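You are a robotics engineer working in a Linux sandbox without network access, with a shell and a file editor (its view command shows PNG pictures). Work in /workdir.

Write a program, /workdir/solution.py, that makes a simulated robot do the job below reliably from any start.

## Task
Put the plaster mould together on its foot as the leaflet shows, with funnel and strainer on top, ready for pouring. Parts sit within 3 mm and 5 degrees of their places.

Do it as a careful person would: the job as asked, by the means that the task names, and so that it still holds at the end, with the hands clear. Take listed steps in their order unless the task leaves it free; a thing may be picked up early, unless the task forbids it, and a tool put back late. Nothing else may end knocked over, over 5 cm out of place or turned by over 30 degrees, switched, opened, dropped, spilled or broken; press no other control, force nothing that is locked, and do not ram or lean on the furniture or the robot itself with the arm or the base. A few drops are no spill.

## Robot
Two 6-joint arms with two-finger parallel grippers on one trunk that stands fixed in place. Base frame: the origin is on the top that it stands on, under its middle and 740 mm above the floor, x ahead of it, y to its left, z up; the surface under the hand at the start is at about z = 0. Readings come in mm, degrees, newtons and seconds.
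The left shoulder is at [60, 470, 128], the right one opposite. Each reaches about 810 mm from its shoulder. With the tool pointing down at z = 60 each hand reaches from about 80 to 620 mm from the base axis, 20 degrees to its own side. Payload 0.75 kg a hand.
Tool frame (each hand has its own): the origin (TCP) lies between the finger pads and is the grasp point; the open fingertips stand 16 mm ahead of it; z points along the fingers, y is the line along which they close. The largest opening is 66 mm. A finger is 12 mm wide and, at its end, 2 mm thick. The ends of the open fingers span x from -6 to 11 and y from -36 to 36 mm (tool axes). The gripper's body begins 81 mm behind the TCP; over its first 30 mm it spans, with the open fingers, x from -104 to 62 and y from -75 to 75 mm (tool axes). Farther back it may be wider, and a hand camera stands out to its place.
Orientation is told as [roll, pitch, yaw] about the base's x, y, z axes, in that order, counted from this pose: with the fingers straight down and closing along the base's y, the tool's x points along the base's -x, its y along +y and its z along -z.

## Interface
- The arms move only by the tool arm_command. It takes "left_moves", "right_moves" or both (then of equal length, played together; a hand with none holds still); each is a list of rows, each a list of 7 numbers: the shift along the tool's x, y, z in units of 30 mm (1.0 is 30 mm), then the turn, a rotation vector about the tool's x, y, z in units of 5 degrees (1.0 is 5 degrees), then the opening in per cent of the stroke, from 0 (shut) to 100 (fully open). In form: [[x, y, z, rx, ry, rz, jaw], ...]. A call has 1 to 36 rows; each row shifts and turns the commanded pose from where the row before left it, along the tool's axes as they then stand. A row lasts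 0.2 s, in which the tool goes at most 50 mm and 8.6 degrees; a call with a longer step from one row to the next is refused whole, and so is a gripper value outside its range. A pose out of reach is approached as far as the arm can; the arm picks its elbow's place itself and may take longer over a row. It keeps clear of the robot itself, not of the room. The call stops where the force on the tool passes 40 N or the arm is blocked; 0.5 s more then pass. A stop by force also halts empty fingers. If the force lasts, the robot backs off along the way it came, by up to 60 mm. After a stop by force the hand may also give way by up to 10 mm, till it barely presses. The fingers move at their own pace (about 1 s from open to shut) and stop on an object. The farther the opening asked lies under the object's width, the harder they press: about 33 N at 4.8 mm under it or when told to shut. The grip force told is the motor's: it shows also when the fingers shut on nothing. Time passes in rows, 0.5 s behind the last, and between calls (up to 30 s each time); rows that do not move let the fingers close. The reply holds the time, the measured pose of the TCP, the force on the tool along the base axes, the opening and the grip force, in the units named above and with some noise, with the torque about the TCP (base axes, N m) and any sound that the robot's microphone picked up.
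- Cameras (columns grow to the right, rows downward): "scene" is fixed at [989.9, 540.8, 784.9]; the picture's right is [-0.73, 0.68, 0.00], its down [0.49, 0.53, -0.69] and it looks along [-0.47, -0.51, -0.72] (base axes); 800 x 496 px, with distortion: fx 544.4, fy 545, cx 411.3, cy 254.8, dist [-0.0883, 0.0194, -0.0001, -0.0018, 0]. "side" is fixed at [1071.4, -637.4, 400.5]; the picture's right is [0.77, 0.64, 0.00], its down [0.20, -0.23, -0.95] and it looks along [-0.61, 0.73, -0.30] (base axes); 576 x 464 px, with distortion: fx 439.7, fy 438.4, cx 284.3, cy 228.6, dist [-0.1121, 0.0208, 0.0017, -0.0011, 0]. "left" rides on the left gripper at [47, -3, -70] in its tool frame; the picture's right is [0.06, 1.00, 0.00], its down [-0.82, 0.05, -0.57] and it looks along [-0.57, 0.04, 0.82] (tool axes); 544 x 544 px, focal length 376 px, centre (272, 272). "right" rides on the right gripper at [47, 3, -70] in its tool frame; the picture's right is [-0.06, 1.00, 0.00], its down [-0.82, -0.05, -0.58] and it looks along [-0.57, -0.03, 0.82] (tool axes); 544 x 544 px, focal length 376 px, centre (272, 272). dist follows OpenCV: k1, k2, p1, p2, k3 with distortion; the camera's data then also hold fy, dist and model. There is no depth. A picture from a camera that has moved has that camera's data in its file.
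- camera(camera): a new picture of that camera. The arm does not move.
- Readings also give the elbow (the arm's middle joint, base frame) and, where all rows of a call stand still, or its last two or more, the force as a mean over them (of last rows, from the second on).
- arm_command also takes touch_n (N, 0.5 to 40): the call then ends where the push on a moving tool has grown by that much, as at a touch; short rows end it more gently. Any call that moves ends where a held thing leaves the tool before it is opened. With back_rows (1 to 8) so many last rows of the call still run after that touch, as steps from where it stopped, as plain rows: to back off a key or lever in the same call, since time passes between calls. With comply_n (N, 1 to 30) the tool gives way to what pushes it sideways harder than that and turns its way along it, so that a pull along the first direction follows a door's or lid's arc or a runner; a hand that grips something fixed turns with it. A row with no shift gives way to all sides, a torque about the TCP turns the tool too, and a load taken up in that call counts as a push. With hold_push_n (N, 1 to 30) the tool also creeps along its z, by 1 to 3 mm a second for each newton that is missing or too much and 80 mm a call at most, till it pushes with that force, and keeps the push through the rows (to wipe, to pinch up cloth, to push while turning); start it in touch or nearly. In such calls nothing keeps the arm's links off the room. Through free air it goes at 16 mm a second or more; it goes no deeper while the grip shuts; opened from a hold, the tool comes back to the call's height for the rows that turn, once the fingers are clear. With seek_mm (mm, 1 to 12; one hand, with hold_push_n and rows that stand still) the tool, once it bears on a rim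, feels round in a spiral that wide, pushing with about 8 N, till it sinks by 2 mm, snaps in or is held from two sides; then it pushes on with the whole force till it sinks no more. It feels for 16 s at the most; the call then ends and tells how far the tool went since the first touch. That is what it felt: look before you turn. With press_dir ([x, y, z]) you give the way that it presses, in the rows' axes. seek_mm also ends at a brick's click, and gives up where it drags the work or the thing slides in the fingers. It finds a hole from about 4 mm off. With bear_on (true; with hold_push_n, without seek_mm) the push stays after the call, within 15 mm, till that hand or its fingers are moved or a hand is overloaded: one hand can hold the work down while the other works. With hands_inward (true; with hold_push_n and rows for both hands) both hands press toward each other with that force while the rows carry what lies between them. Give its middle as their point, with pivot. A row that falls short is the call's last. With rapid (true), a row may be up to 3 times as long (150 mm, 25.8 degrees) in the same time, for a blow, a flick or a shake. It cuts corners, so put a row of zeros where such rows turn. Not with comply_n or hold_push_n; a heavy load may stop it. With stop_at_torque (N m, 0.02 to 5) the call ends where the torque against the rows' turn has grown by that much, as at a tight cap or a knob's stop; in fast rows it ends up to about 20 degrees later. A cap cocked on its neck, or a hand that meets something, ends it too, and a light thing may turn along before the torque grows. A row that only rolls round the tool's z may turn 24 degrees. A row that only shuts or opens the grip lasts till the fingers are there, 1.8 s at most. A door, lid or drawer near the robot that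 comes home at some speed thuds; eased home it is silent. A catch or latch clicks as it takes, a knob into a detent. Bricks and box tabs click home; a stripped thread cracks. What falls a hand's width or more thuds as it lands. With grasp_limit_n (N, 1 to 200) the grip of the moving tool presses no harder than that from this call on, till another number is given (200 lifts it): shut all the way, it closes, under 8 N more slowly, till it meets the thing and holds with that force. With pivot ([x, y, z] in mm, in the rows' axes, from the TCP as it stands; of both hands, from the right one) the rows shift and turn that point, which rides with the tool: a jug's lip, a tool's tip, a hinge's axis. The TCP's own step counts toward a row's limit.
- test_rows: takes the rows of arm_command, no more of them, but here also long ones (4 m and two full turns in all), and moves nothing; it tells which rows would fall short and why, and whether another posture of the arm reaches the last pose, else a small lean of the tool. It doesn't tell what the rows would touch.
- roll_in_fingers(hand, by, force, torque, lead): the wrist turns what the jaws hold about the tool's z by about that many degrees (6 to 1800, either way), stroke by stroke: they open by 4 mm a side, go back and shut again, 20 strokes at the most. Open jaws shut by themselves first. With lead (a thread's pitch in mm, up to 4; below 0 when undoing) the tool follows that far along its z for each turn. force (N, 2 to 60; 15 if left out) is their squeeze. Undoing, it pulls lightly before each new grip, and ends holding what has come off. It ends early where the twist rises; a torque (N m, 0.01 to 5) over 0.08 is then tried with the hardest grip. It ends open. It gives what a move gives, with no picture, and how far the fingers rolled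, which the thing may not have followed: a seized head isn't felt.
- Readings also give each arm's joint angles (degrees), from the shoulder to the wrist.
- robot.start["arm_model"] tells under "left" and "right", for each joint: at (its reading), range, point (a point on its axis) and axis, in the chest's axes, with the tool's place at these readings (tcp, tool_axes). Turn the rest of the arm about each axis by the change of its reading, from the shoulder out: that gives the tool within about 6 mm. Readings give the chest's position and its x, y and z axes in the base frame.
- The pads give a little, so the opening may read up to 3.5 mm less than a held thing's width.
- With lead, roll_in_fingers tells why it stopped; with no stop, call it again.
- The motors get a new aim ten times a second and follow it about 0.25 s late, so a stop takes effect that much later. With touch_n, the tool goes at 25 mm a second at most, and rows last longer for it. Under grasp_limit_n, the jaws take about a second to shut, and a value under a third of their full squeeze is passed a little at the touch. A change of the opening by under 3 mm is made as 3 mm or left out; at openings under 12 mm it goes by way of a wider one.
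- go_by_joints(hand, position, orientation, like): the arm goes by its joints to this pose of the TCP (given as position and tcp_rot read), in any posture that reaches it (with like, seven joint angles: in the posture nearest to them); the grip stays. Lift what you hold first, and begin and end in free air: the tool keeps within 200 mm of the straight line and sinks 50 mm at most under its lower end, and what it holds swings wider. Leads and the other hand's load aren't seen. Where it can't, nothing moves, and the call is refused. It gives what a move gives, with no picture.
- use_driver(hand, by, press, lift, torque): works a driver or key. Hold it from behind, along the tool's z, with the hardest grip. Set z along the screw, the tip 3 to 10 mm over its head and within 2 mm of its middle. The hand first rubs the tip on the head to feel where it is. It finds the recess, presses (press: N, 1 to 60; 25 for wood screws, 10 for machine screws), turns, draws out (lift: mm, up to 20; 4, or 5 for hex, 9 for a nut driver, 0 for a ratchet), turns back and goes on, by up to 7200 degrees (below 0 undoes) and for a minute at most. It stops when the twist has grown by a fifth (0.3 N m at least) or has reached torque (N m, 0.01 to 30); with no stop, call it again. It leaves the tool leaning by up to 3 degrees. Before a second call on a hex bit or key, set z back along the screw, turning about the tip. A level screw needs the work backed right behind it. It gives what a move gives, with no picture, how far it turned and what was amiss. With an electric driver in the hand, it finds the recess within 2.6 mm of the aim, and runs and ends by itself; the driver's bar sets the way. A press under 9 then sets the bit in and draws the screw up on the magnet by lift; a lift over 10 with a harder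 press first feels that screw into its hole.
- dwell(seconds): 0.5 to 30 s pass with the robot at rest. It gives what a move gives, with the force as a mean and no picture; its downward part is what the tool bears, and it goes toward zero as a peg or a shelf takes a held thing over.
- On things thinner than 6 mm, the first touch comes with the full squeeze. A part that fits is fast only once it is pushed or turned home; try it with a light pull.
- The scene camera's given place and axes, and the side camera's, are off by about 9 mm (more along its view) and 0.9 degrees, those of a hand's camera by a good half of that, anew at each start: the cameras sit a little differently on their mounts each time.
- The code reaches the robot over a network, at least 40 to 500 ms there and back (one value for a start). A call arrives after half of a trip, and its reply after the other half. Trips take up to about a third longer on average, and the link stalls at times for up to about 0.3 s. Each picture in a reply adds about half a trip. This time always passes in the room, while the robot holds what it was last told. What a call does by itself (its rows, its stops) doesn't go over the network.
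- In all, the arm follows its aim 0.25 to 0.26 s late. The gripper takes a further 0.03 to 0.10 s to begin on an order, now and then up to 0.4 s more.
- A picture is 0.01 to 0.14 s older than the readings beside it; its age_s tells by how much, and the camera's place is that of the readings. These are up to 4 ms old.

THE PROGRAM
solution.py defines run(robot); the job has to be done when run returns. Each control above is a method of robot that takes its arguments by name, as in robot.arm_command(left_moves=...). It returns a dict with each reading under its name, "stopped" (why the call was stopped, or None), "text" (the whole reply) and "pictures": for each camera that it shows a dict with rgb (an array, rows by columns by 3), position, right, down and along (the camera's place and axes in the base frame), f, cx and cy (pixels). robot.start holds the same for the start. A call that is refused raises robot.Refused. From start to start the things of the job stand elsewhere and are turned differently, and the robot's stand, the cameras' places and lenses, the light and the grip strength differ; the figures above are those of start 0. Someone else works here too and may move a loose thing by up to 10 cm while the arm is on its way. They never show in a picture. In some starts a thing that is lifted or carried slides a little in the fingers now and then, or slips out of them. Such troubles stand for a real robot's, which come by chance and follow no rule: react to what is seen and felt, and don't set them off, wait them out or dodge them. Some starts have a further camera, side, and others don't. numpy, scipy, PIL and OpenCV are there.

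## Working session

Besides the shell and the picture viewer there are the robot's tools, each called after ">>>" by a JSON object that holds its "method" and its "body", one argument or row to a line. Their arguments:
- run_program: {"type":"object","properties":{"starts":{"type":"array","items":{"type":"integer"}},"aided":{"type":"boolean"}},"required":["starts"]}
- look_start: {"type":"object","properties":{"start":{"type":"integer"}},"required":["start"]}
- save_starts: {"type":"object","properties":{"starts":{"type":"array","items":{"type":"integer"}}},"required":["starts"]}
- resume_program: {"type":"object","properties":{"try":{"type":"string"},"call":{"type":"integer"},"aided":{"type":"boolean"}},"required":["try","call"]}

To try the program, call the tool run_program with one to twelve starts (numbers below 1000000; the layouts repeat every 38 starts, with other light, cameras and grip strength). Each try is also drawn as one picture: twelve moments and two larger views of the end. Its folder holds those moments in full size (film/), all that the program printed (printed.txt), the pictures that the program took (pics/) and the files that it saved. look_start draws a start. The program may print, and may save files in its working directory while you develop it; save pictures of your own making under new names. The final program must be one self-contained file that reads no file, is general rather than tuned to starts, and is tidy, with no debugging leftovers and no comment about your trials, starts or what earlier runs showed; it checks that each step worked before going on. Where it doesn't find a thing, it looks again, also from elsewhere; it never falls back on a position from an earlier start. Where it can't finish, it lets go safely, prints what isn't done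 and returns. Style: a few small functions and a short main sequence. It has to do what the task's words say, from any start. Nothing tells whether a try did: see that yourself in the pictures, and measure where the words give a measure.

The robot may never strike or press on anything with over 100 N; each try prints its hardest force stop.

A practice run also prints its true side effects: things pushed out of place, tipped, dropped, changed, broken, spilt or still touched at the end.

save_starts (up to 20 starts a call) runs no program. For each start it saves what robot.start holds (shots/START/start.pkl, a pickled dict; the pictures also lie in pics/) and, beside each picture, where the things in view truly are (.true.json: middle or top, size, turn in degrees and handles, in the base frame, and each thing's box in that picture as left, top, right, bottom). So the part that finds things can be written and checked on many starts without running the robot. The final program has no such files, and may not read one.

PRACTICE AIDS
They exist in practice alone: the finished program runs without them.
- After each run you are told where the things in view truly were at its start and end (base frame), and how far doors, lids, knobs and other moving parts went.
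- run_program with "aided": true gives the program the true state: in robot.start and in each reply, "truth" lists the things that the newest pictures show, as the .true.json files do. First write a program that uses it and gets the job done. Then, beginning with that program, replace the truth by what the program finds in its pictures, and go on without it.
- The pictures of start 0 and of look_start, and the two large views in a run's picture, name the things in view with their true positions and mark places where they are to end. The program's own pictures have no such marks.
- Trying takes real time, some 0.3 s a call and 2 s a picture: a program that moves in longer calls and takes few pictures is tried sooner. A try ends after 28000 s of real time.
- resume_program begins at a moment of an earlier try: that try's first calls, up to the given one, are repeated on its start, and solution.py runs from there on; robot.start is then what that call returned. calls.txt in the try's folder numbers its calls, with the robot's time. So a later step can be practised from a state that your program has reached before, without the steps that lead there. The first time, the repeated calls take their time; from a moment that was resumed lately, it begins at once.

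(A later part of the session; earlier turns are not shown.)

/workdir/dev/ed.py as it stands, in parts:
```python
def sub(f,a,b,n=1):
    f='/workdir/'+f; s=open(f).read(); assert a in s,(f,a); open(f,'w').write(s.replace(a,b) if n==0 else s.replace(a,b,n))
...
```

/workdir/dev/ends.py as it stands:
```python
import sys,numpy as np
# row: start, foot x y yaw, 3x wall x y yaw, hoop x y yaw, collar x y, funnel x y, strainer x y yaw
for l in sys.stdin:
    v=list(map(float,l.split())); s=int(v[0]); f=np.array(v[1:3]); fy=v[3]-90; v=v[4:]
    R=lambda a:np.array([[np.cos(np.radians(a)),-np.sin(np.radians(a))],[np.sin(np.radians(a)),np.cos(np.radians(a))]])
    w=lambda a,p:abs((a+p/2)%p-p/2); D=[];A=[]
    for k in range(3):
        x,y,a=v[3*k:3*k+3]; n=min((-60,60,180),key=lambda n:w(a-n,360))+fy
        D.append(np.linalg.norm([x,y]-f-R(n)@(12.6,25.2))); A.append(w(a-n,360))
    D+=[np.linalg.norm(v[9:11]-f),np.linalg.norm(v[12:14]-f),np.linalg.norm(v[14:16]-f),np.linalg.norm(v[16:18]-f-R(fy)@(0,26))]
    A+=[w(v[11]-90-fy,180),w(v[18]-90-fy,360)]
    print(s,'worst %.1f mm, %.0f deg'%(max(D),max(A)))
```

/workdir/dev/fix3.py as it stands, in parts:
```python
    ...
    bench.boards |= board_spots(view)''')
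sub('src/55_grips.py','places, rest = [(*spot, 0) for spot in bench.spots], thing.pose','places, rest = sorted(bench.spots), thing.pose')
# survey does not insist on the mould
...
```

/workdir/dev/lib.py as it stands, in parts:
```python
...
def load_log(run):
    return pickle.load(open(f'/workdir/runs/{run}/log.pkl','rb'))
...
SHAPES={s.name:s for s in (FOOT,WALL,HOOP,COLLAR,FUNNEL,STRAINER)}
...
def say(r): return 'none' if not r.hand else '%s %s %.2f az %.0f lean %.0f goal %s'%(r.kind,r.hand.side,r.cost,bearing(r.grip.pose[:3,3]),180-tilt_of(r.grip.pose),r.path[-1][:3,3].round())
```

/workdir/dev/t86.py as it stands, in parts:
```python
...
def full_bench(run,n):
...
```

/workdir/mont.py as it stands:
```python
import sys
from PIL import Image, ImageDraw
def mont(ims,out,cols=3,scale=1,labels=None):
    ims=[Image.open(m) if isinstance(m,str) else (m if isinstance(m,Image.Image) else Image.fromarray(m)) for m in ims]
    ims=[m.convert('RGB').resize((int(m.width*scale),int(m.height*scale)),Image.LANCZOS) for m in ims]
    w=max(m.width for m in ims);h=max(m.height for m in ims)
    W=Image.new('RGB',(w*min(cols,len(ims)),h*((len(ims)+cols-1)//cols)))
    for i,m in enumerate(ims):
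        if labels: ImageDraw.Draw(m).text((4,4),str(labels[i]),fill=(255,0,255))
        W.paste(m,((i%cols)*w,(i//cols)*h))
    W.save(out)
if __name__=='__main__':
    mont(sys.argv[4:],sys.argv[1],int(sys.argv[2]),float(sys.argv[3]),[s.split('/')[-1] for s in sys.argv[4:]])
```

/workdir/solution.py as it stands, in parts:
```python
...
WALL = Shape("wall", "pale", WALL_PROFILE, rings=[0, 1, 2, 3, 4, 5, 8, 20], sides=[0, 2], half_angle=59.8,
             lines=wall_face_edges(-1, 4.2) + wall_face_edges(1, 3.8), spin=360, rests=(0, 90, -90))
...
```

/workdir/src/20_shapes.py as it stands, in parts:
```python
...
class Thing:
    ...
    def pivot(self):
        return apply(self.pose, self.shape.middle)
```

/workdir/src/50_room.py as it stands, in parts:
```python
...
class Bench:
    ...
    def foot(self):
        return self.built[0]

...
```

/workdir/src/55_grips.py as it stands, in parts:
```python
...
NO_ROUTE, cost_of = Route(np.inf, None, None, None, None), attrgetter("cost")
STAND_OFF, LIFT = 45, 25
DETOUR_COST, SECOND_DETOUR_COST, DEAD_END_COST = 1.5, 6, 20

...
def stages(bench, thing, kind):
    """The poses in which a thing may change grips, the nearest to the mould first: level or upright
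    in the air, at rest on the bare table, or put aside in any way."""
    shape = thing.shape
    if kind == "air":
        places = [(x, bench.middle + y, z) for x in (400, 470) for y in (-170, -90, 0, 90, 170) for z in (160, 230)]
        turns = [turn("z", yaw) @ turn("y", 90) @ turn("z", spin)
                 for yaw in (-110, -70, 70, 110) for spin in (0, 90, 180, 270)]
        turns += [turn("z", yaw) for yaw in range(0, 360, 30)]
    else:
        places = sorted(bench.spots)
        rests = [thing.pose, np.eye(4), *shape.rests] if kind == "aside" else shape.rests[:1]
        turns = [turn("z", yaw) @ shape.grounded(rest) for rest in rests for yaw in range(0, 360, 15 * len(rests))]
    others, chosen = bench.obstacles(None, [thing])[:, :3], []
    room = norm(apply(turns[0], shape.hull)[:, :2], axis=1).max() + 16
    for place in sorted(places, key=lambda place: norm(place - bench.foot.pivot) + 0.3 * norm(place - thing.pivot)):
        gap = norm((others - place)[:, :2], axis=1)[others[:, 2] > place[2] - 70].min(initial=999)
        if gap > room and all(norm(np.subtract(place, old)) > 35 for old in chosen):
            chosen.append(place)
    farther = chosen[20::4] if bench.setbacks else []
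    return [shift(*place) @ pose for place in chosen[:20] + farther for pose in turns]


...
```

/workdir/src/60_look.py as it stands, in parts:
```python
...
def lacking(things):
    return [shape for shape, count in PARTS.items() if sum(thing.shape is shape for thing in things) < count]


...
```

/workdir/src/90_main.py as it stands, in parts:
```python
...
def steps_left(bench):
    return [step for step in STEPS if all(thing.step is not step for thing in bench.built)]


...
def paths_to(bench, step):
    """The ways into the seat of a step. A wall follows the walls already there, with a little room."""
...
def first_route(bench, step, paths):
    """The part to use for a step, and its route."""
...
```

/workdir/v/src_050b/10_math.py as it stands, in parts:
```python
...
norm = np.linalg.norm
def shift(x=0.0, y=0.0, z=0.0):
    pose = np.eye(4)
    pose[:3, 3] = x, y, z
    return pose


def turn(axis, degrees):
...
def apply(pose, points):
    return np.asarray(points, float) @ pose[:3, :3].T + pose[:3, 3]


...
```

View /workdir/v/m1.png

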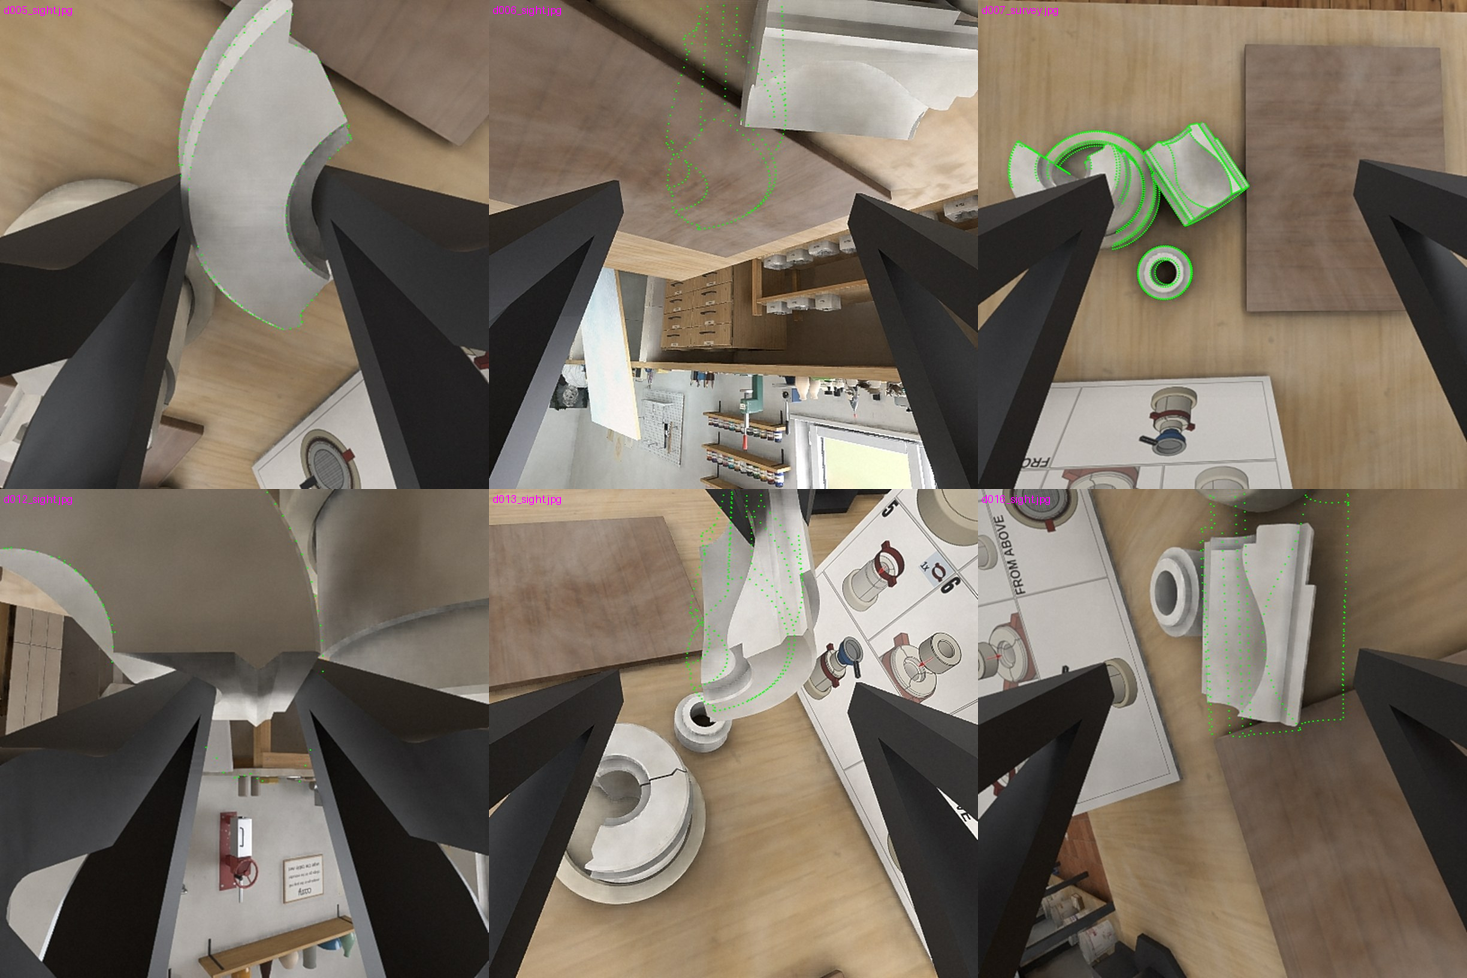

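```bash
cd /workdir/dev; cat > t88.py <<'EOF'
import t86
from t86 import *
out=[]
for f in sorted(glob.glob('../runs/049*/log.pkl'))+sorted(glob.glob('../runs/052*/log.pkl'))+sorted(glob.glob('../runs/040*/log.pkl')):
    run=f.split('/')[2]; txt=open(f'../runs/{run}/dbg.txt').read(); L=load_log(run)
    plans=re.findall(r'PLAN (\w+) table \w+ cost .*?goal \[(.*?)\] yaw (\S+) tilt \S+ call (\d+)',txt)
    if not plans: continue
    n=[e['n'] for e in L if e['call']<=int(plans[0][3])][-1]
    b=full_bench(run,n); B=np.array(list(b.boards))[:,:2]; S=np.array(list(b.spots))[:,:2]
    gaps=[]
    for name,g,yaw,c in plans:
        p=apply(shift(*map(float,g.split()))@turn('z',float(yaw)),SHAPES[name].middle); gaps.append(round(norm(B-p[:2],axis=1).min()))
    d=norm(S[:,None]-B,axis=2).min(1); near=norm(S-b.foot.pivot[:2],axis=1)<170
    print(run,sorted(set(gaps))[:4],'spots near',near.sum(),'kept',(d[near]>55).sum(),(d[near]>61).sum(),'stray boards',(abs(B[:,1]-b.middle)<150).sum())
EOF
python t88.py
```

```text
049_start102 [60, 70, 110] spots near 75 kept 57 55 stray boards 0
049_start17 [70] spots near 61 kept 61 51 stray boards 0
049_start28 [40] spots near 64 kept 63 52 stray boards 10
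049_start3 [51] spots near 75 kept 71 62 stray boards 0
049_start34 [50, 63, 90] spots near 73 kept 53 48 stray boards 0
049_start61 [50] spots near 74 kept 59 52 stray boards 11
049_start64 [60, 80, 120] spots near 78 kept 60 55 stray boards 0
049_start99 [60] spots near 76 kept 70 65 stray boards 0
052_start2 [89] spots near 83 kept 60 48 stray boards 2
052_start23 [50] spots near 69 kept 49 48 stray boards 2
040_start417 [70] spots near 61 kept 57 57 stray boards 0
040_start421 [110, 130] spots near 71 kept 71 68 stray boards 0
040_start422 [45, 71, 110] spots near 73 kept 70 65 stray boards 0
040_start423 [90] spots near 57 kept 52 49 stray boards 36
```

```bash
cd /workdir; python - <<'EOF'
import sys; sys.path.insert(0,'dev')
from ed import *
sub('src/55_grips.py','''        places = sorted(bench.spots)
''','''        boards = np.reshape(list(bench.boards), (-1, 3))
        places = [spot for spot in sorted(bench.spots) if (norm(boards - spot, axis=1) > BOARD_ROOM).all()]
''')
sub('src/55_grips.py','''STAND_OFF, LIFT = 45, 25
''','''STAND_OFF, LIFT, BOARD_ROOM = 45, 25, 55
''')
EOF
cd dev; cat > t89.py <<'EOF'
import t86
from t86 import *
# the first table plan of each logged run, planned again with and without the margin
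for f in sorted(glob.glob('../runs/049*/log.pkl'))+sorted(glob.glob('../runs/040*/log.pkl')):
    run=f.split('/')[2]; txt=open(f'../runs/{run}/dbg.txt').read(); L=load_log(run)
    plans=re.findall(r'PLAN (\w+) table \w+ cost .*?goal \[(.*?)\] yaw (\S+) tilt \S+ call (\d+)',txt)
    for name in ('wall','funnel','strainer'):
        c=[int(p[3]) for p in plans if p[0]==name]
        if not c: continue
        n=[e['n'] for e in L if e['call']<=c[0]][-1]; b=full_bench(run,n)
        if any(h.load for h in b.hands): continue
        step=steps_left(b)[0]; P=paths_to(b,step); res=[]
        for room in (0,55):
            import lib; lib.BOARD_ROOM=room; res.append(say(first_route(b,step,P)[1]) if not lacking(b.things) else '-')
        print(run,name,'|',res[0],'|',res[1] if res[1]!=res[0] else 'same')
EOF
python t89.py
```

```text
049_start102 wall | table right 1.88 az -8 lean 12 goal [330.  20.   0.] | table right 1.77 az -8 lean 6 goal [350. -20.   0.]
049_start102 strainer | seat left 1.06 az 0 lean 18 goal [472.  85. 167.] | same
049_start17 wall | table right 3.89 az 8 lean 6 goal [ 350. -120.    0.] | same
049_start28 wall | table right 3.50 az -7 lean 0 goal [ 330. -100.    0.] | same
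049_start3 wall | table right 2.94 az 7 lean 0 goal [ 390. -180.    0.] | table right 2.94 az 7 lean 0 goal [ 370. -160.    0.]
049_start34 wall | table right 2.33 az 7 lean 0 goal [330. -40.   0.] | table right 2.31 az 7 lean 0 goal [351. -68.   0.]
049_start61 strainer | table left 3.04 az -0 lean 9 goal [546.  96.   0.] | table left 3.40 az -0 lean 0 goal [379. 448.   0.]
049_start64 wall | table right 1.86 az -8 lean 6 goal [330.   0.   0.] | table right 1.75 az -8 lean 6 goal [330.   0.   0.]
049_start64 strainer | seat left 0.94 az -0 lean 18 goal [472.  84. 167.] | same
049_start99 strainer | table left 3.51 az -0 lean 18 goal [592.  99.   0.] | table left 3.49 az -0 lean 0 goal [379. 468.   0.]
040_start422 strainer | table left 2.94 az 0 lean 0 goal [343.  63.   0.] | same
040_start423 strainer | table left 3.01 az -0 lean 0 goal [323.  43.   0.] | same
```

```bash
cd /workdir; python - <<'EOF'
import sys; sys.path.insert(0,'dev')
from ed import *
sub('src/55_grips.py','''        boards = np.reshape(list(bench.boards), (-1, 3))
''','''        boards = np.reshape(list(bench.boards if shape is WALL else ()), (-1, 3))
''')
sub('src/55_grips.py','''    in the air, at rest on the bare table, or put aside in any way."""''','''    in the air, at rest on the bare table, or put aside in any way. A wall would topple on a board's edge."""''')
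EOF
./b.sh src/[1-9]*.py; awk 'length>120' solution.py; python dev/unused.py; python -m pyflakes solution.py 2>&1 | head; rm -rf v/src_050b; cp -r src v/src_056
```

```text
once ['run']
undefined set()
long adjust 34
long viewpoints 27
long plan 28
python3.13: No module named pyflakes
```

>>> {"method": "run_program", "body": {
  "starts": [500,501,502,503,504,505,506,507,508,509,510,511]
}}

```text
start 500: the program ran to its end; ended at 656 s after 266 calls; force stops 0; side effects: none; picture: runs/056_start500/film.png
truly, at the start (base frame, mm): mould foot middle [470.0, -10.0, 15.0], turned 90.0 degrees; mould wall middle [520.0, -392.0, 55.0], turned 77.0 degrees; mould wall middle [503.0, -256.0, 55.0], turned -171.0 degrees; mould wall middle [399.0, -352.0, 55.0], turned 49.0 degrees; mould hoop middle [590.0, 245.0, 19.0], turned 100.0 degrees; pouring collar middle [510.0, 350.0, 25.0], turned 90.0 degrees; slip funnel middle [460.0, 225.0, 42.0], turned 180.0 degrees; slip strainer middle [379.0, 400.0, 21.0], turned -28.0 degrees; mould leaflet middle [183.0, 10.0, 133.0], turned 89.0 degrees; mould fittings board middle [495.0, 280.0, 5.0], turned 90.0 degrees; mould wall board middle [500.0, -307.0, 5.0], turned 89.0 degrees
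truly, at the end (base frame, mm): mould foot middle [471.0, -10.0, 15.0], turned 90.0 degrees; mould wall middle [499.0, -8.0, 65.0], turned -59.0 degrees; mould wall middle [455.0, 14.0, 65.0], turned 61.0 degrees; mould wall middle [458.0, -36.0, 65.0], turned -180.0 degrees; mould hoop middle [472.0, -10.0, 95.0], turned 90.0 degrees; pouring collar middle [471.0, -11.0, 119.0], turned 90.0 degrees; slip funnel middle [471.0, -10.0, 146.0], turned 66.0 degrees; slip strainer middle [470.0, 15.0, 178.0], turned 90.0 degrees; mould wall board middle [500.0, -306.0, 5.0], turned 89.0 degrees; mould fittings board middle [495.0, 280.0, 5.0], turned 90.0 degrees
Trouble: stopped in row 5 (left hand): the held thing left the tool
The mould is ready for pouring.

start 501: the program ran to its end; ended at 696 s after 296 calls; force stops 0; side effects: none; picture: runs/056_start501/film.png
truly, at the start (base frame, mm): mould foot middle [470.0, -10.0, 15.0], turned 90.0 degrees; mould wall middle [518.0, -381.0, 55.0], turned -157.0 degrees; mould wall middle [497.0, -249.0, 55.0], turned -170.0 degrees; mould wall middle [394.0, -347.0, 55.0], turned 50.0 degrees; mould hoop middle [590.0, 245.0, 19.0], turned 100.0 degrees; pouring collar middle [510.0, 350.0, 25.0], turned 90.0 degrees; slip funnel middle [460.0, 225.0, 42.0], turned 180.0 degrees; slip strainer middle [360.0, 423.0, 15.0], turned 92.0 degrees; mould leaflet middle [163.0, 6.0, 133.0], turned 91.0 degrees; mould fittings board middle [495.0, 280.0, 5.0], turned 90.0 degrees; mould wall board middle [495.0, -300.0, 5.0], turned 90.0 degrees
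truly, at the end (base frame, mm): mould foot middle [470.0, -10.0, 15.0], turned 90.0 degrees; mould wall middle [500.0, -8.0, 65.0], turned -60.0 degrees; mould wall middle [454.0, 14.0, 65.0], turned 61.0 degrees; mould wall middle [457.0, -35.0, 65.0], turned -179.0 degrees; mould hoop middle [470.0, -10.0, 95.0], turned 91.0 degrees; pouring collar middle [471.0, -10.0, 119.0], turned 90.0 degrees; slip funnel middle [472.0, -9.0, 146.0], turned 3.0 degrees; slip strainer middle [469.0, 15.0, 178.0], turned 91.0 degrees; mould wall board middle [495.0, -300.0, 5.0], turned 90.0 degrees; mould fittings board middle [495.0, 280.0, 5.0], turned 90.0 degrees
Trouble: stopped in row 5 (right hand): the held thing left the tool
Trouble: the strainer does not lie as it seemed
Trouble: stopped in row 5 (left hand): the held thing left the tool
The mould is ready for pouring.

start 502: the program ran to its end; ended at 587 s after 245 calls; force stops 0; side effects: none; picture: runs/056_start502/film.png
truly, at the start (base frame, mm): mould foot middle [470.0, -10.0, 15.0], turned 90.0 degrees; mould wall middle [514.0, -399.0, 55.0], turned -17.0 degrees; mould wall middle [497.0, -249.0, 55.0], turned -170.0 degrees; mould wall middle [394.0, -347.0, 55.0], turned 50.0 degrees; mould hoop middle [590.0, 245.0, 19.0], turned 100.0 degrees; pouring collar middle [510.0, 350.0, 25.0], turned 90.0 degrees; slip funnel middle [460.0, 225.0, 42.0], turned 180.0 degrees; slip strainer middle [386.0, 376.0, 21.0], turned 141.0 degrees; mould leaflet middle [190.0, -10.0, 133.0], turned 90.0 degrees; mould fittings board middle [495.0, 280.0, 5.0], turned 90.0 degrees; mould wall board middle [495.0, -300.0, 5.0], turned 90.0 degrees
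truly, at the end (base frame, mm): mould foot middle [470.0, -10.0, 15.0], turned 90.0 degrees; mould wall middle [499.0, -8.0, 65.0], turned -59.0 degrees; mould wall middle [455.0, 15.0, 65.0], turned 60.0 degrees; mould wall middle [458.0, -36.0, 65.0], turned 179.0 degrees; mould hoop middle [470.0, -10.0, 95.0], turned 89.0 degrees; pouring collar middle [470.0, -10.0, 119.0], turned 89.0 degrees; slip funnel middle [470.0, -10.0, 146.0], turned 1.0 degrees; slip strainer middle [470.0, 15.0, 178.0], turned 91.0 degrees; mould wall board middle [495.0, -300.0, 5.0], turned 90.0 degrees; mould fittings board middle [495.0, 280.0, 5.0], turned 90.0 degrees
The mould is ready for pouring.

start 503: the program ran to its end; ended at 582 s after 249 calls; force stops 0; side effects: none; picture: runs/056_start503/film.png
truly, at the start (base frame, mm): mould foot middle [470.0, -10.0, 15.0], turned 90.0 degrees; mould wall middle [519.0, -390.0, 55.0], turned -102.0 degrees; mould wall middle [497.0, -249.0, 55.0], turned -170.0 degrees; mould wall middle [394.0, -347.0, 55.0], turned 50.0 degrees; mould hoop middle [591.0, 247.0, 19.0], turned 101.0 degrees; pouring collar middle [510.0, 351.0, 25.0], turned 91.0 degrees; slip funnel middle [461.0, 226.0, 42.0], turned -179.0 degrees; slip strainer middle [340.0, 358.0, 21.0], turned -98.0 degrees; mould leaflet middle [170.0, -6.0, 133.0], turned 88.0 degrees; mould wall board middle [495.0, -300.0, 5.0], turned 90.0 degrees; mould fittings board middle [495.0, 281.0, 5.0], turned 91.0 degrees
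truly, at the end (base frame, mm): mould foot middle [470.0, -10.0, 15.0], turned 90.0 degrees; mould wall middle [499.0, -9.0, 65.0], turned -60.0 degrees; mould wall middle [455.0, 14.0, 65.0], turned 60.0 degrees; mould wall middle [457.0, -36.0, 65.0], turned -180.0 degrees; mould hoop middle [470.0, -10.0, 95.0], turned 90.0 degrees; pouring collar middle [470.0, -10.0, 119.0], turned 150.0 degrees; slip funnel middle [471.0, -9.0, 146.0], turned 0.0 degrees; slip strainer middle [470.0, 16.0, 178.0], turned 90.0 degrees; mould wall board middle [495.0, -300.0, 5.0], turned 90.0 degrees; mould fittings board middle [495.0, 281.0, 5.0], turned 90.0 degrees
Trouble: the wall is not where it was
The mould is ready for pouring.

start 504: the program ran to its end; ended at 564 s after 256 calls; force stops 0; side effects: none; picture: runs/056_start504/film.png
truly, at the start (base frame, mm): mould foot middle [470.0, -10.0, 15.0], turned 90.0 degrees; mould wall middle [591.0, -352.0, 55.0], turned 105.0 degrees; mould wall middle [497.0, -249.0, 55.0], turned -170.0 degrees; mould wall middle [394.0, -347.0, 55.0], turned 50.0 degrees; mould hoop middle [590.0, 245.0, 19.0], turned 100.0 degrees; pouring collar middle [510.0, 350.0, 25.0], turned 90.0 degrees; slip funnel middle [460.0, 225.0, 42.0], turned 180.0 degrees; slip strainer middle [370.0, 402.0, 21.0], turned 66.0 degrees; mould leaflet middle [171.0, -2.0, 133.0], turned 88.0 degrees; mould fittings board middle [495.0, 280.0, 5.0], turned 90.0 degrees; mould wall board middle [495.0, -300.0, 5.0], turned 90.0 degrees
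truly, at the end (base frame, mm): mould foot middle [470.0, -10.0, 15.0], turned 90.0 degrees; mould wall middle [499.0, -8.0, 65.0], turned -60.0 degrees; mould wall middle [455.0, 14.0, 65.0], turned 60.0 degrees; mould wall middle [457.0, -37.0, 65.0], turned 180.0 degrees; mould hoop middle [471.0, -10.0, 95.0], turned 89.0 degrees; pouring collar middle [470.0, -10.0, 119.0], turned 179.0 degrees; slip funnel middle [471.0, -9.0, 146.0], turned 22.0 degrees; slip strainer middle [472.0, 15.0, 178.0], turned 89.0 degrees; mould wall board middle [495.0, -300.0, 5.0], turned 90.0 degrees; mould fittings board middle [495.0, 280.0, 5.0], turned 90.0 degrees
The mould is ready for pouring.

start 505: the program ran to its end; ended at 520 s after 222 calls; force stops 0; side effects: none; picture: runs/056_start505/film.png
truly, at the start (base frame, mm): mould foot middle [470.0, -60.0, 15.0], turned 90.0 degrees; mould wall middle [594.0, -437.0, 55.0], turned -137.0 degrees; mould wall middle [497.0, -299.0, 55.0], turned -170.0 degrees; mould wall middle [394.0, -397.0, 55.0], turned 50.0 degrees; mould hoop middle [590.0, 195.0, 19.0], turned 100.0 degrees; pouring collar middle [510.0, 300.0, 25.0], turned 90.0 degrees; slip funnel middle [460.0, 175.0, 42.0], turned 180.0 degrees; slip strainer middle [329.0, 326.0, 21.0], turned -173.0 degrees; mould leaflet middle [179.0, -56.0, 133.0], turned 92.0 degrees; mould fittings board middle [495.0, 230.0, 5.0], turned 90.0 degrees; mould wall board middle [495.0, -350.0, 5.0], turned 90.0 degrees
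truly, at the end (base frame, mm): mould foot middle [470.0, -60.0, 15.0], turned 90.0 degrees; mould wall middle [499.0, -58.0, 65.0], turned -60.0 degrees; mould wall middle [454.0, -36.0, 65.0], turned 61.0 degrees; mould wall middle [458.0, -86.0, 65.0], turned -179.0 degrees; mould hoop middle [470.0, -60.0, 95.0], turned 89.0 degrees; pouring collar middle [470.0, -60.0, 119.0], turned 77.0 degrees; slip funnel middle [470.0, -59.0, 146.0], turned 26.0 degrees; slip strainer middle [469.0, -34.0, 178.0], turned 91.0 degrees; mould wall board middle [495.0, -350.0, 5.0], turned 90.0 degrees; mould fittings board middle [495.0, 230.0, 5.0], turned 90.0 degrees; mould leaflet middle [179.0, -56.0, 133.0], turned 92.0 degrees
The mould is ready for pouring.

start 506: the program ran to its end; ended at 561 s after 254 calls; force stops 0; side effects: none; picture: runs/056_start506/film.png
truly, at the start (base frame, mm): mould foot middle [470.0, -10.0, 15.0], turned 90.0 degrees; mould wall middle [560.0, -392.0, 55.0], turned 163.0 degrees; mould wall middle [497.0, -249.0, 55.0], turned -170.0 degrees; mould wall middle [394.0, -347.0, 55.0], turned 50.0 degrees; mould hoop middle [590.0, 245.0, 19.0], turned 100.0 degrees; pouring collar middle [510.0, 350.0, 25.0], turned 90.0 degrees; slip funnel middle [460.0, 225.0, 42.0], turned 180.0 degrees; slip strainer middle [354.0, 315.0, 21.0], turned 97.0 degrees; mould leaflet middle [190.0, -10.0, 133.0], turned 90.0 degrees; mould fittings board middle [495.0, 280.0, 5.0], turned 90.0 degrees; mould wall board middle [495.0, -300.0, 5.0], turned 90.0 degrees
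truly, at the end (base frame, mm): mould foot middle [471.0, -9.0, 15.0], turned 90.0 degrees; mould wall middle [501.0, -8.0, 65.0], turned -60.0 degrees; mould wall middle [456.0, 14.0, 65.0], turned 60.0 degrees; mould wall middle [458.0, -35.0, 65.0], turned 179.0 degrees; mould hoop middle [471.0, -9.0, 95.0], turned -91.0 degrees; pouring collar middle [471.0, -9.0, 119.0], turned 90.0 degrees; slip funnel middle [471.0, -9.0, 146.0], turned 0.0 degrees; slip strainer middle [471.0, 15.0, 178.0], turned 90.0 degrees; mould fittings board middle [495.0, 280.0, 5.0], turned 90.0 degrees; mould wall board middle [495.0, -300.0, 5.0], turned 90.0 degrees
Trouble: the hoop is not where it was
The mould is ready for pouring.

start 507: the program ran to its end; ended at 563 s after 249 calls; force stops 0; side effects: none; picture: runs/056_start507/film.png
truly, at the start (base frame, mm): mould foot middle [470.0, -10.0, 15.0], turned 90.0 degrees; mould wall middle [576.0, -403.0, 55.0], turned -155.0 degrees; mould wall middle [504.0, -258.0, 55.0], turned -171.0 degrees; mould wall middle [399.0, -353.0, 55.0], turned 49.0 degrees; mould hoop middle [590.0, 245.0, 19.0], turned 100.0 degrees; pouring collar middle [510.0, 350.0, 25.0], turned 90.0 degrees; slip funnel middle [460.0, 225.0, 42.0], turned -180.0 degrees; slip strainer middle [347.0, 387.0, 21.0], turned 53.0 degrees; mould leaflet middle [161.0, 4.0, 133.0], turned 88.0 degrees; mould fittings board middle [495.0, 280.0, 5.0], turned 90.0 degrees; mould wall board middle [501.0, -308.0, 5.0], turned 89.0 degrees
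truly, at the end (base frame, mm): mould foot middle [470.0, -10.0, 15.0], turned 90.0 degrees; mould wall middle [499.0, -7.0, 65.0], turned -60.0 degrees; mould wall middle [455.0, 15.0, 65.0], turned 60.0 degrees; mould wall middle [458.0, -34.0, 65.0], turned -180.0 degrees; mould hoop middle [471.0, -9.0, 95.0], turned 90.0 degrees; pouring collar middle [471.0, -8.0, 119.0], turned -106.0 degrees; slip funnel middle [472.0, -9.0, 146.0], turned 14.0 degrees; slip strainer middle [471.0, 16.0, 178.0], turned 90.0 degrees; mould wall board middle [501.0, -308.0, 5.0], turned 89.0 degrees; mould fittings board middle [495.0, 280.0, 5.0], turned 90.0 degrees
Trouble: the collar is not where it was
The mould is ready for pouring.

start 508: the program ran to its end; ended at 1998 s after 789 calls; force stops 0; side effects: none; picture: runs/056_start508/film.png
truly, at the start (base frame, mm): mould foot middle [470.0, -10.0, 15.0], turned 90.0 degrees; mould wall middle [541.0, -406.0, 55.0], turned -169.0 degrees; mould wall middle [502.0, -252.0, 55.0], turned -170.0 degrees; mould wall middle [399.0, -349.0, 55.0], turned 50.0 degrees; mould hoop middle [590.0, 245.0, 19.0], turned 100.0 degrees; pouring collar middle [510.0, 350.0, 25.0], turned 90.0 degrees; slip funnel middle [460.0, 225.0, 42.0], turned 180.0 degrees; slip strainer middle [315.0, 329.0, 16.0], turned 159.0 degrees; mould leaflet middle [178.0, 19.0, 133.0], turned 88.0 degrees; mould fittings board middle [495.0, 280.0, 5.0], turned 90.0 degrees; mould wall board middle [500.0, -303.0, 5.0], turned 90.0 degrees
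truly, at the end (base frame, mm): mould foot middle [470.0, -10.0, 15.0], turned 90.0 degrees; mould wall middle [499.0, -7.0, 65.0], turned -59.0 degrees; mould wall middle [455.0, 14.0, 65.0], turned 61.0 degrees; mould wall middle [458.0, -35.0, 65.0], turned -179.0 degrees; mould hoop middle [470.0, -9.0, 95.0], turned 90.0 degrees; pouring collar middle [470.0, -8.0, 119.0], turned 91.0 degrees; slip funnel middle [470.0, -7.0, 146.0], turned -85.0 degrees; slip strainer middle [470.0, 19.0, 178.0], turned 91.0 degrees; mould fittings board middle [495.0, 280.0, 5.0], turned 90.0 degrees; mould wall board middle [500.0, -303.0, 5.0], turned 90.0 degrees
Trouble: the funnel is not in the fingers
Trouble: the funnel is not in the fingers
Trouble: the funnel is not in the fingers
Trouble: the funnel is not in the fingers
Trouble: the funnel is not in the fingers
Trouble: the funnel is not in the fingers
Trouble: the funnel is not in the fingers
Trouble: the funnel is not in the fingers
Trouble: the funnel is not in the fingers
Trouble: the funnel is not in the fingers
Trouble: the funnel is not in the fingers
Trouble: the funnel is not in the fingers
Trouble: the funnel is not in the fingers
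Trouble: the funnel is not in the fingers
Trouble: the funnel is not in the fingers
Trouble: the funnel is not in the fingers
Trouble: the funnel is not in the fingers
Trouble: the funnel is not in the fingers
Trouble: the funnel is not in the fingers
Trouble: the funnel is not in the fingers
Trouble: the funnel is not in the fingers
Trouble: the funnel is not in the fingers
Trouble: no clear way for the left arm
Trouble: no clear way for the left arm
The mould is ready for pouring.

start 509: the program ran to its end; ended at 731 s after 282 calls; force stops 0; side effects: none; picture: runs/056_start509/film.png
truly, at the start (base frame, mm): mould foot middle [470.0, -10.0, 15.0], turned 90.0 degrees; mould wall middle [611.0, -397.0, 55.0], turned -134.0 degrees; mould wall middle [497.0, -249.0, 55.0], turned -170.0 degrees; mould wall middle [394.0, -347.0, 55.0], turned 50.0 degrees; mould hoop middle [632.0, 336.0, 19.0], turned 117.0 degrees; pouring collar middle [510.0, 350.0, 25.0], turned 90.0 degrees; slip funnel middle [460.0, 225.0, 42.0], turned 180.0 degrees; slip strainer middle [298.0, 362.0, 13.0], turned 173.0 degrees; mould leaflet middle [176.0, -4.0, 133.0], turned 91.0 degrees; mould fittings board middle [495.0, 280.0, 5.0], turned 90.0 degrees; mould wall board middle [495.0, -300.0, 5.0], turned 90.0 degrees
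truly, at the end (base frame, mm): mould foot middle [470.0, -10.0, 15.0], turned 90.0 degrees; mould wall middle [499.0, -8.0, 65.0], turned -60.0 degrees; mould wall middle [454.0, 14.0, 65.0], turned 61.0 degrees; mould wall middle [458.0, -36.0, 65.0], turned -179.0 degrees; mould hoop middle [471.0, -10.0, 95.0], turned 90.0 degrees; pouring collar middle [471.0, -10.0, 119.0], turned 95.0 degrees; slip funnel middle [471.0, -9.0, 146.0], turned 2.0 degrees; slip strainer middle [471.0, 16.0, 178.0], turned 91.0 degrees; mould wall board middle [495.0, -300.0, 5.0], turned 90.0 degrees; mould fittings board middle [495.0, 280.0, 5.0], turned 90.0 degrees
Trouble: stopped in row 5 (right hand): the held thing left the tool
The mould is ready for pouring.

start 510: the program ran to its end; ended at 599 s after 257 calls; force stops 0; side effects: none; picture: runs/056_start510/film.png
truly, at the start (base frame, mm): mould foot middle [470.0, -10.0, 15.0], turned 90.0 degrees; mould wall middle [558.0, -479.0, 21.0], turned 159.0 degrees; mould wall middle [497.0, -249.0, 55.0], turned -170.0 degrees; mould wall middle [394.0, -347.0, 55.0], turned 50.0 degrees; mould hoop middle [590.0, 245.0, 19.0], turned 100.0 degrees; pouring collar middle [510.0, 350.0, 25.0], turned 90.0 degrees; slip funnel middle [460.0, 225.0, 42.0], turned 180.0 degrees; slip strainer middle [384.0, 372.0, 21.0], turned 65.0 degrees; mould leaflet middle [173.0, -4.0, 133.0], turned 90.0 degrees; mould wall board middle [495.0, -300.0, 5.0], turned 90.0 degrees; mould fittings board middle [495.0, 280.0, 5.0], turned 90.0 degrees
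truly, at the end (base frame, mm): mould foot middle [470.0, -10.0, 15.0], turned 90.0 degrees; mould wall middle [499.0, -8.0, 65.0], turned -61.0 degrees; mould wall middle [454.0, 14.0, 65.0], turned 60.0 degrees; mould wall middle [457.0, -35.0, 65.0], turned -180.0 degrees; mould hoop middle [470.0, -10.0, 95.0], turned 90.0 degrees; pouring collar middle [470.0, -10.0, 119.0], turned 150.0 degrees; slip funnel middle [471.0, -10.0, 146.0], turned 1.0 degrees; slip strainer middle [469.0, 16.0, 178.0], turned 90.0 degrees; mould wall board middle [495.0, -300.0, 5.0], turned 90.0 degrees; mould fittings board middle [495.0, 280.0, 5.0], turned 90.0 degrees
The mould is ready for pouring.

start 511: the program ran to its end; ended at 739 s after 274 calls; force stops 0; side effects: none; picture: runs/056_start511/film.png
truly, at the start (base frame, mm): mould foot middle [470.0, -10.0, 15.0], turned 90.0 degrees; mould wall middle [591.0, -352.0, 55.0], turned 105.0 degrees; mould wall middle [497.0, -249.0, 55.0], turned -170.0 degrees; mould wall middle [394.0, -347.0, 55.0], turned 50.0 degrees; mould hoop middle [592.0, 249.0, 19.0], turned 98.0 degrees; pouring collar middle [515.0, 356.0, 25.0], turned 88.0 degrees; slip funnel middle [461.0, 233.0, 42.0], turned 178.0 degrees; slip strainer middle [366.0, 419.0, 19.0], turned -104.0 degrees; mould leaflet middle [176.0, 3.0, 133.0], turned 89.0 degrees; mould fittings board middle [498.0, 287.0, 5.0], turned 88.0 degrees; mould wall board middle [495.0, -300.0, 5.0], turned 90.0 degrees
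truly, at the end (base frame, mm): mould foot middle [470.0, -10.0, 15.0], turned 90.0 degrees; mould wall middle [499.0, -8.0, 65.0], turned -60.0 degrees; mould wall middle [456.0, 15.0, 65.0], turned 59.0 degrees; mould wall middle [458.0, -34.0, 65.0], turned 178.0 degrees; mould hoop middle [471.0, -9.0, 95.0], turned 90.0 degrees; pouring collar middle [471.0, -9.0, 119.0], turned 84.0 degrees; slip funnel middle [471.0, -10.0, 146.0], turned 23.0 degrees; slip strainer middle [471.0, 16.0, 178.0], turned 91.0 degrees; mould wall board middle [495.0, -300.0, 5.0], turned 90.0 degrees; mould fittings board middle [498.0, 287.0, 5.0], turned 88.0 degrees
Trouble: the strainer is not where it was
The mould is ready for pouring.
```

```bash
cd /workdir
python dev/ends.py <<'EOF'
500 471 -10 90 499 -8 -59 455 14 61 458 -36 -180 472 -10 90 471 -11 471 -10 470 15 90
501 470 -10 90 500 -8 -60 454 14 61 457 -35 -179 470 -10 91 471 -10 472 -9 469 15 91
502 470 -10 90 499 -8 -59 455 15 60 458 -36 179 470 -10 89 470 -10 470 -10 470 15 91
503 470 -10 90 499 -9 -60 455 14 60 457 -36 -180 470 -10 90 470 -10 471 -9 470 16 90
504 470 -10 90 499 -8 -60 455 14 60 457 -37 180 471 -10 89 470 -10 471 -9 472 15 89
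505 470 -60 90 499 -58 -60 454 -36 61 458 -86 -179 470 -60 89 470 -60 470 -59 469 -34 91
506 471 -9 90 501 -8 -60 456 14 60 458 -35 179 471 -9 -91 471 -9 471 -9 471 15 90
507 470 -10 90 499 -7 -60 455 15 60 458 -34 -180 471 -9 90 471 -8 472 -9 471 16 90
508 470 -10 90 499 -7 -59 455 14 61 458 -35 -179 470 -9 90 470 -8 470 -7 470 19 91
509 470 -10 90 499 -8 -60 454 14 61 458 -36 -179 471 -10 90 471 -10 471 -9 471 16 91
510 470 -10 90 499 -8 -61 454 14 60 457 -35 -180 470 -10 90 470 -10 471 -10 469 16 90
511 470 -10 90 499 -8 -60 456 15 59 458 -34 178 471 -9 90 471 -9 471 -10 471 16 91
EOF
ls runs/056_start508/pics | grep png | tr '\n' ' ' | cut -c1-2600
```

```text
500 worst 1.4 mm, 1 deg
501 worst 2.2 mm, 1 deg
502 worst 1.6 mm, 1 deg
503 worst 1.4 mm, 0 deg
504 worst 2.2 mm, 1 deg
505 worst 1.0 mm, 1 deg
506 worst 2.0 mm, 1 deg
507 worst 2.2 mm, 0 deg
508 worst 3.0 mm, 1 deg
509 worst 1.4 mm, 1 deg
510 worst 1.0 mm, 1 deg
511 worst 2.1 mm, 2 deg
000_left.png 000_right.png 000_scene.png 000_side.png 007_right.png 008_right.png 014_left.png 017_left.png 020_right.png 023_left.png 026_right.png 030_right.png 033_right.png 035_right.png 039_right.png 042_right.png 053_left.png 054_left.png 058_left.png 062_left.png 064_left.png 067_left.png 070_left.png 071_right.png 077_left.png 080_right.png 082_left.png 085_right.png 088_right.png 091_right.png 094_right.png 098_right.png 103_left.png 104_left.png 107_left.png 109_left.png 111_left.png 113_left.png 116_left.png 119_left.png 120_right.png 123_left.png 125_right.png 128_left.png 130_right.png 134_right.png 138_right.png 140_right.png 142_right.png 146_right.png 152_left.png 153_left.png 156_left.png 158_left.png 161_left.png 163_left.png 165_left.png 168_left.png 169_right.png 171_left.png 174_right.png 179_left.png 182_left.png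 186_left.png 188_left.png 190_left.png 193_left.png 198_right.png 199_right.png 203_right.png 205_right.png 207_right.png 211_left.png 212_right.png 214_left.png 216_left.png 218_left.png 221_left.png 227_right.png 228_right.png 232_right.png 234_right.png 238_left.png 239_right.png 241_left.png 243_left.png 245_left.png 248_left.png 254_right.png 258_right.png 261_right.png 266_left.png 272_right.png 276_right.png 279_right.png 284_left.png 291_right.png 294_right.png 296_right.png 300_right.png 304_left.png 314_right.png 316_right.png 318_right.png 322_left.png 329_left.png 340_left.png 342_left.png 344_left.png 347_left.png 352_right.png 356_right.png 359_right.png 363_left.png 373_right.png 376_right.png 378_right.png 381_right.png 385_left.png 396_right.png 400_right.png 403_right.png 405_right.png 409_left.png 416_right.png 418_right.png 420_right.png 424_left.png 430_left.png 440_left.png 442_left.png 445_left.png 448_left.png 452_right.png 455_right.png 457_right.png 461_left.png 471_right.png 473_right.png 475_right.png 479_left.png 487_right.png 489_right.png 492_right.png 494_right.png 498_left.png 509_right.png 511_right.png 513_right.png 517_left.png 523_left.png 533_left.png 535_left.png 537_left.png 540_left.png 544_right.png 546_right.png 550_right.png 554_left.png 561_right.png 563_right.png 565_right.png 567_right.png 571_left.png 577_right.png 581_right.png 583_right.png 585_right.png 589_left.png 597_right.png 601_right.png 603_right.png 607_left.png 613_left.png 621_left.png 623_left.png 625_left.png 628_left.png 634_right.png 637_right.png 640_right.png 642_right.png 646_left.png 653_right.png 655_right.png 657_right.png 661_left.png 670_right.png 673_right.png 675_right.png 679_left.png 685_right.png 
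```

View /workdir/runs/056_start508/film.png

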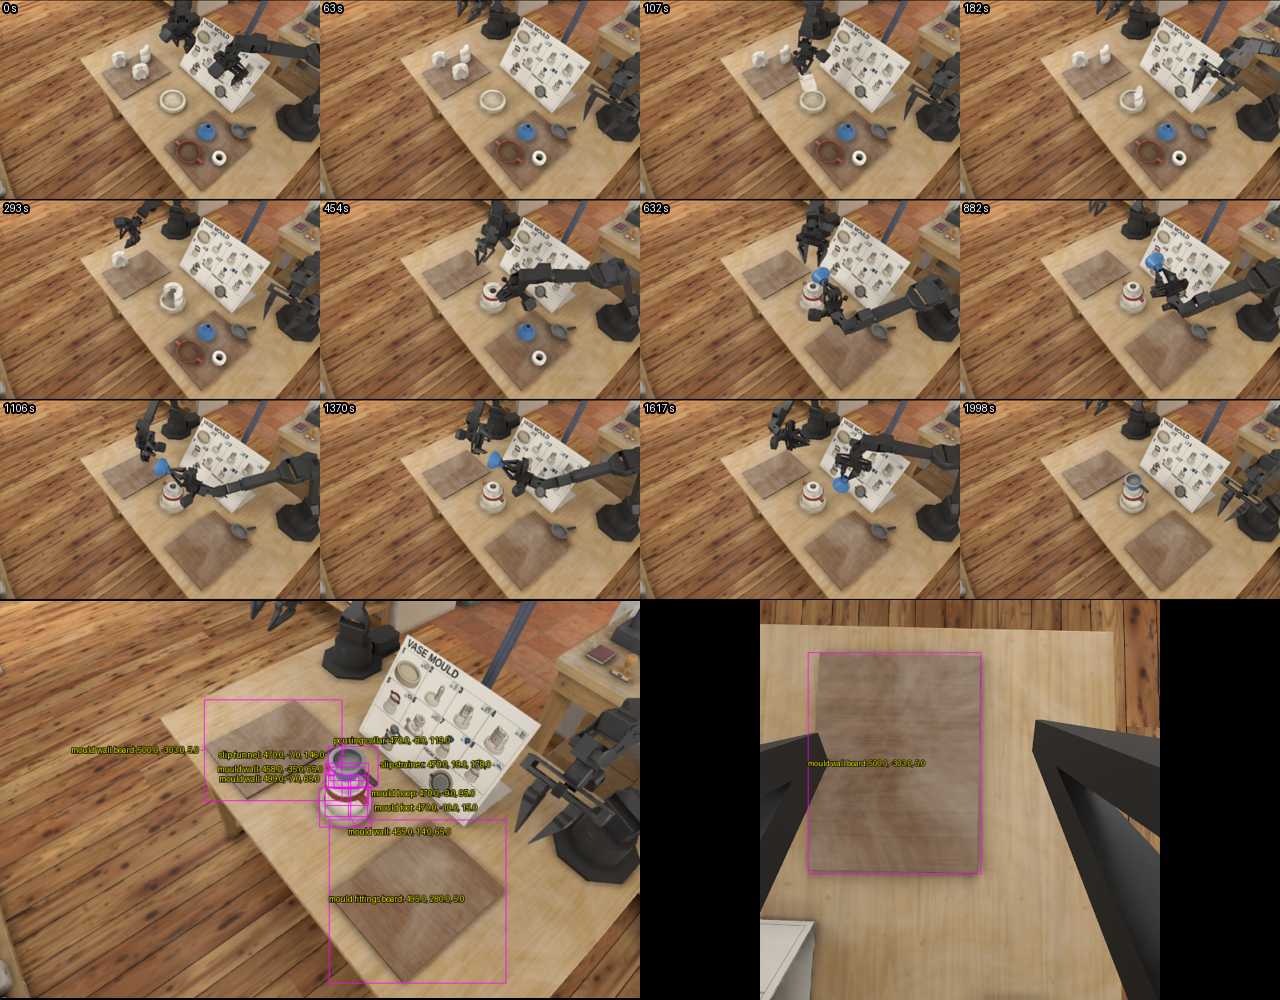

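```bash
cd /workdir; sed -n '232,262p' runs/056_start508/calls.txt | tr '\n' ';'; P=runs/056_start508/pics; python mont.py v/m1.png 4 0.7 $P/254_right.png $P/258_right.png $P/261_right.png $P/266_left.png $P/279_right.png $P/300_right.png $P/318_right.png $P/359_right.png; grep -h "jaw .* 0 ->" runs/04*/dbg.txt runs/05*/dbg.txt | awk '{print $NF}' | awk '$1<4' | sort -n | uniq -c | tr '\n' ';'
```

```text
232 589.9 s arm_command;233 591.3 s arm_command;234 591.5 s camera;235 593.5 s arm_command;236 594.9 s arm_command;237 595.1 s camera;238 597.7 s arm_command;239 599.9 s arm_command;240 601.6 s arm_command;241 601.9 s camera;242 604.2 s arm_command;243 606.6 s arm_command;244 608.9 s arm_command;245 618.1 s arm_command;246 623.4 s arm_command;247 630.4 s arm_command;248 630.5 s camera;249 632.2 s arm_command;250 632.4 s camera;251 634.4 s arm_command;252 634.6 s camera;253 636.2 s arm_command;254 637.5 s arm_command;255 638.9 s arm_command;256 639.1 s camera;257 641.7 s arm_command;258 643.8 s arm_command;259 645.5 s arm_command;260 645.7 s camera;261 648.2 s arm_command;262 650.6 s arm_command;     15 0.0;      1 3.5;      5 3.6;      1 3.7;      4 3.8;      3 3.9;
```

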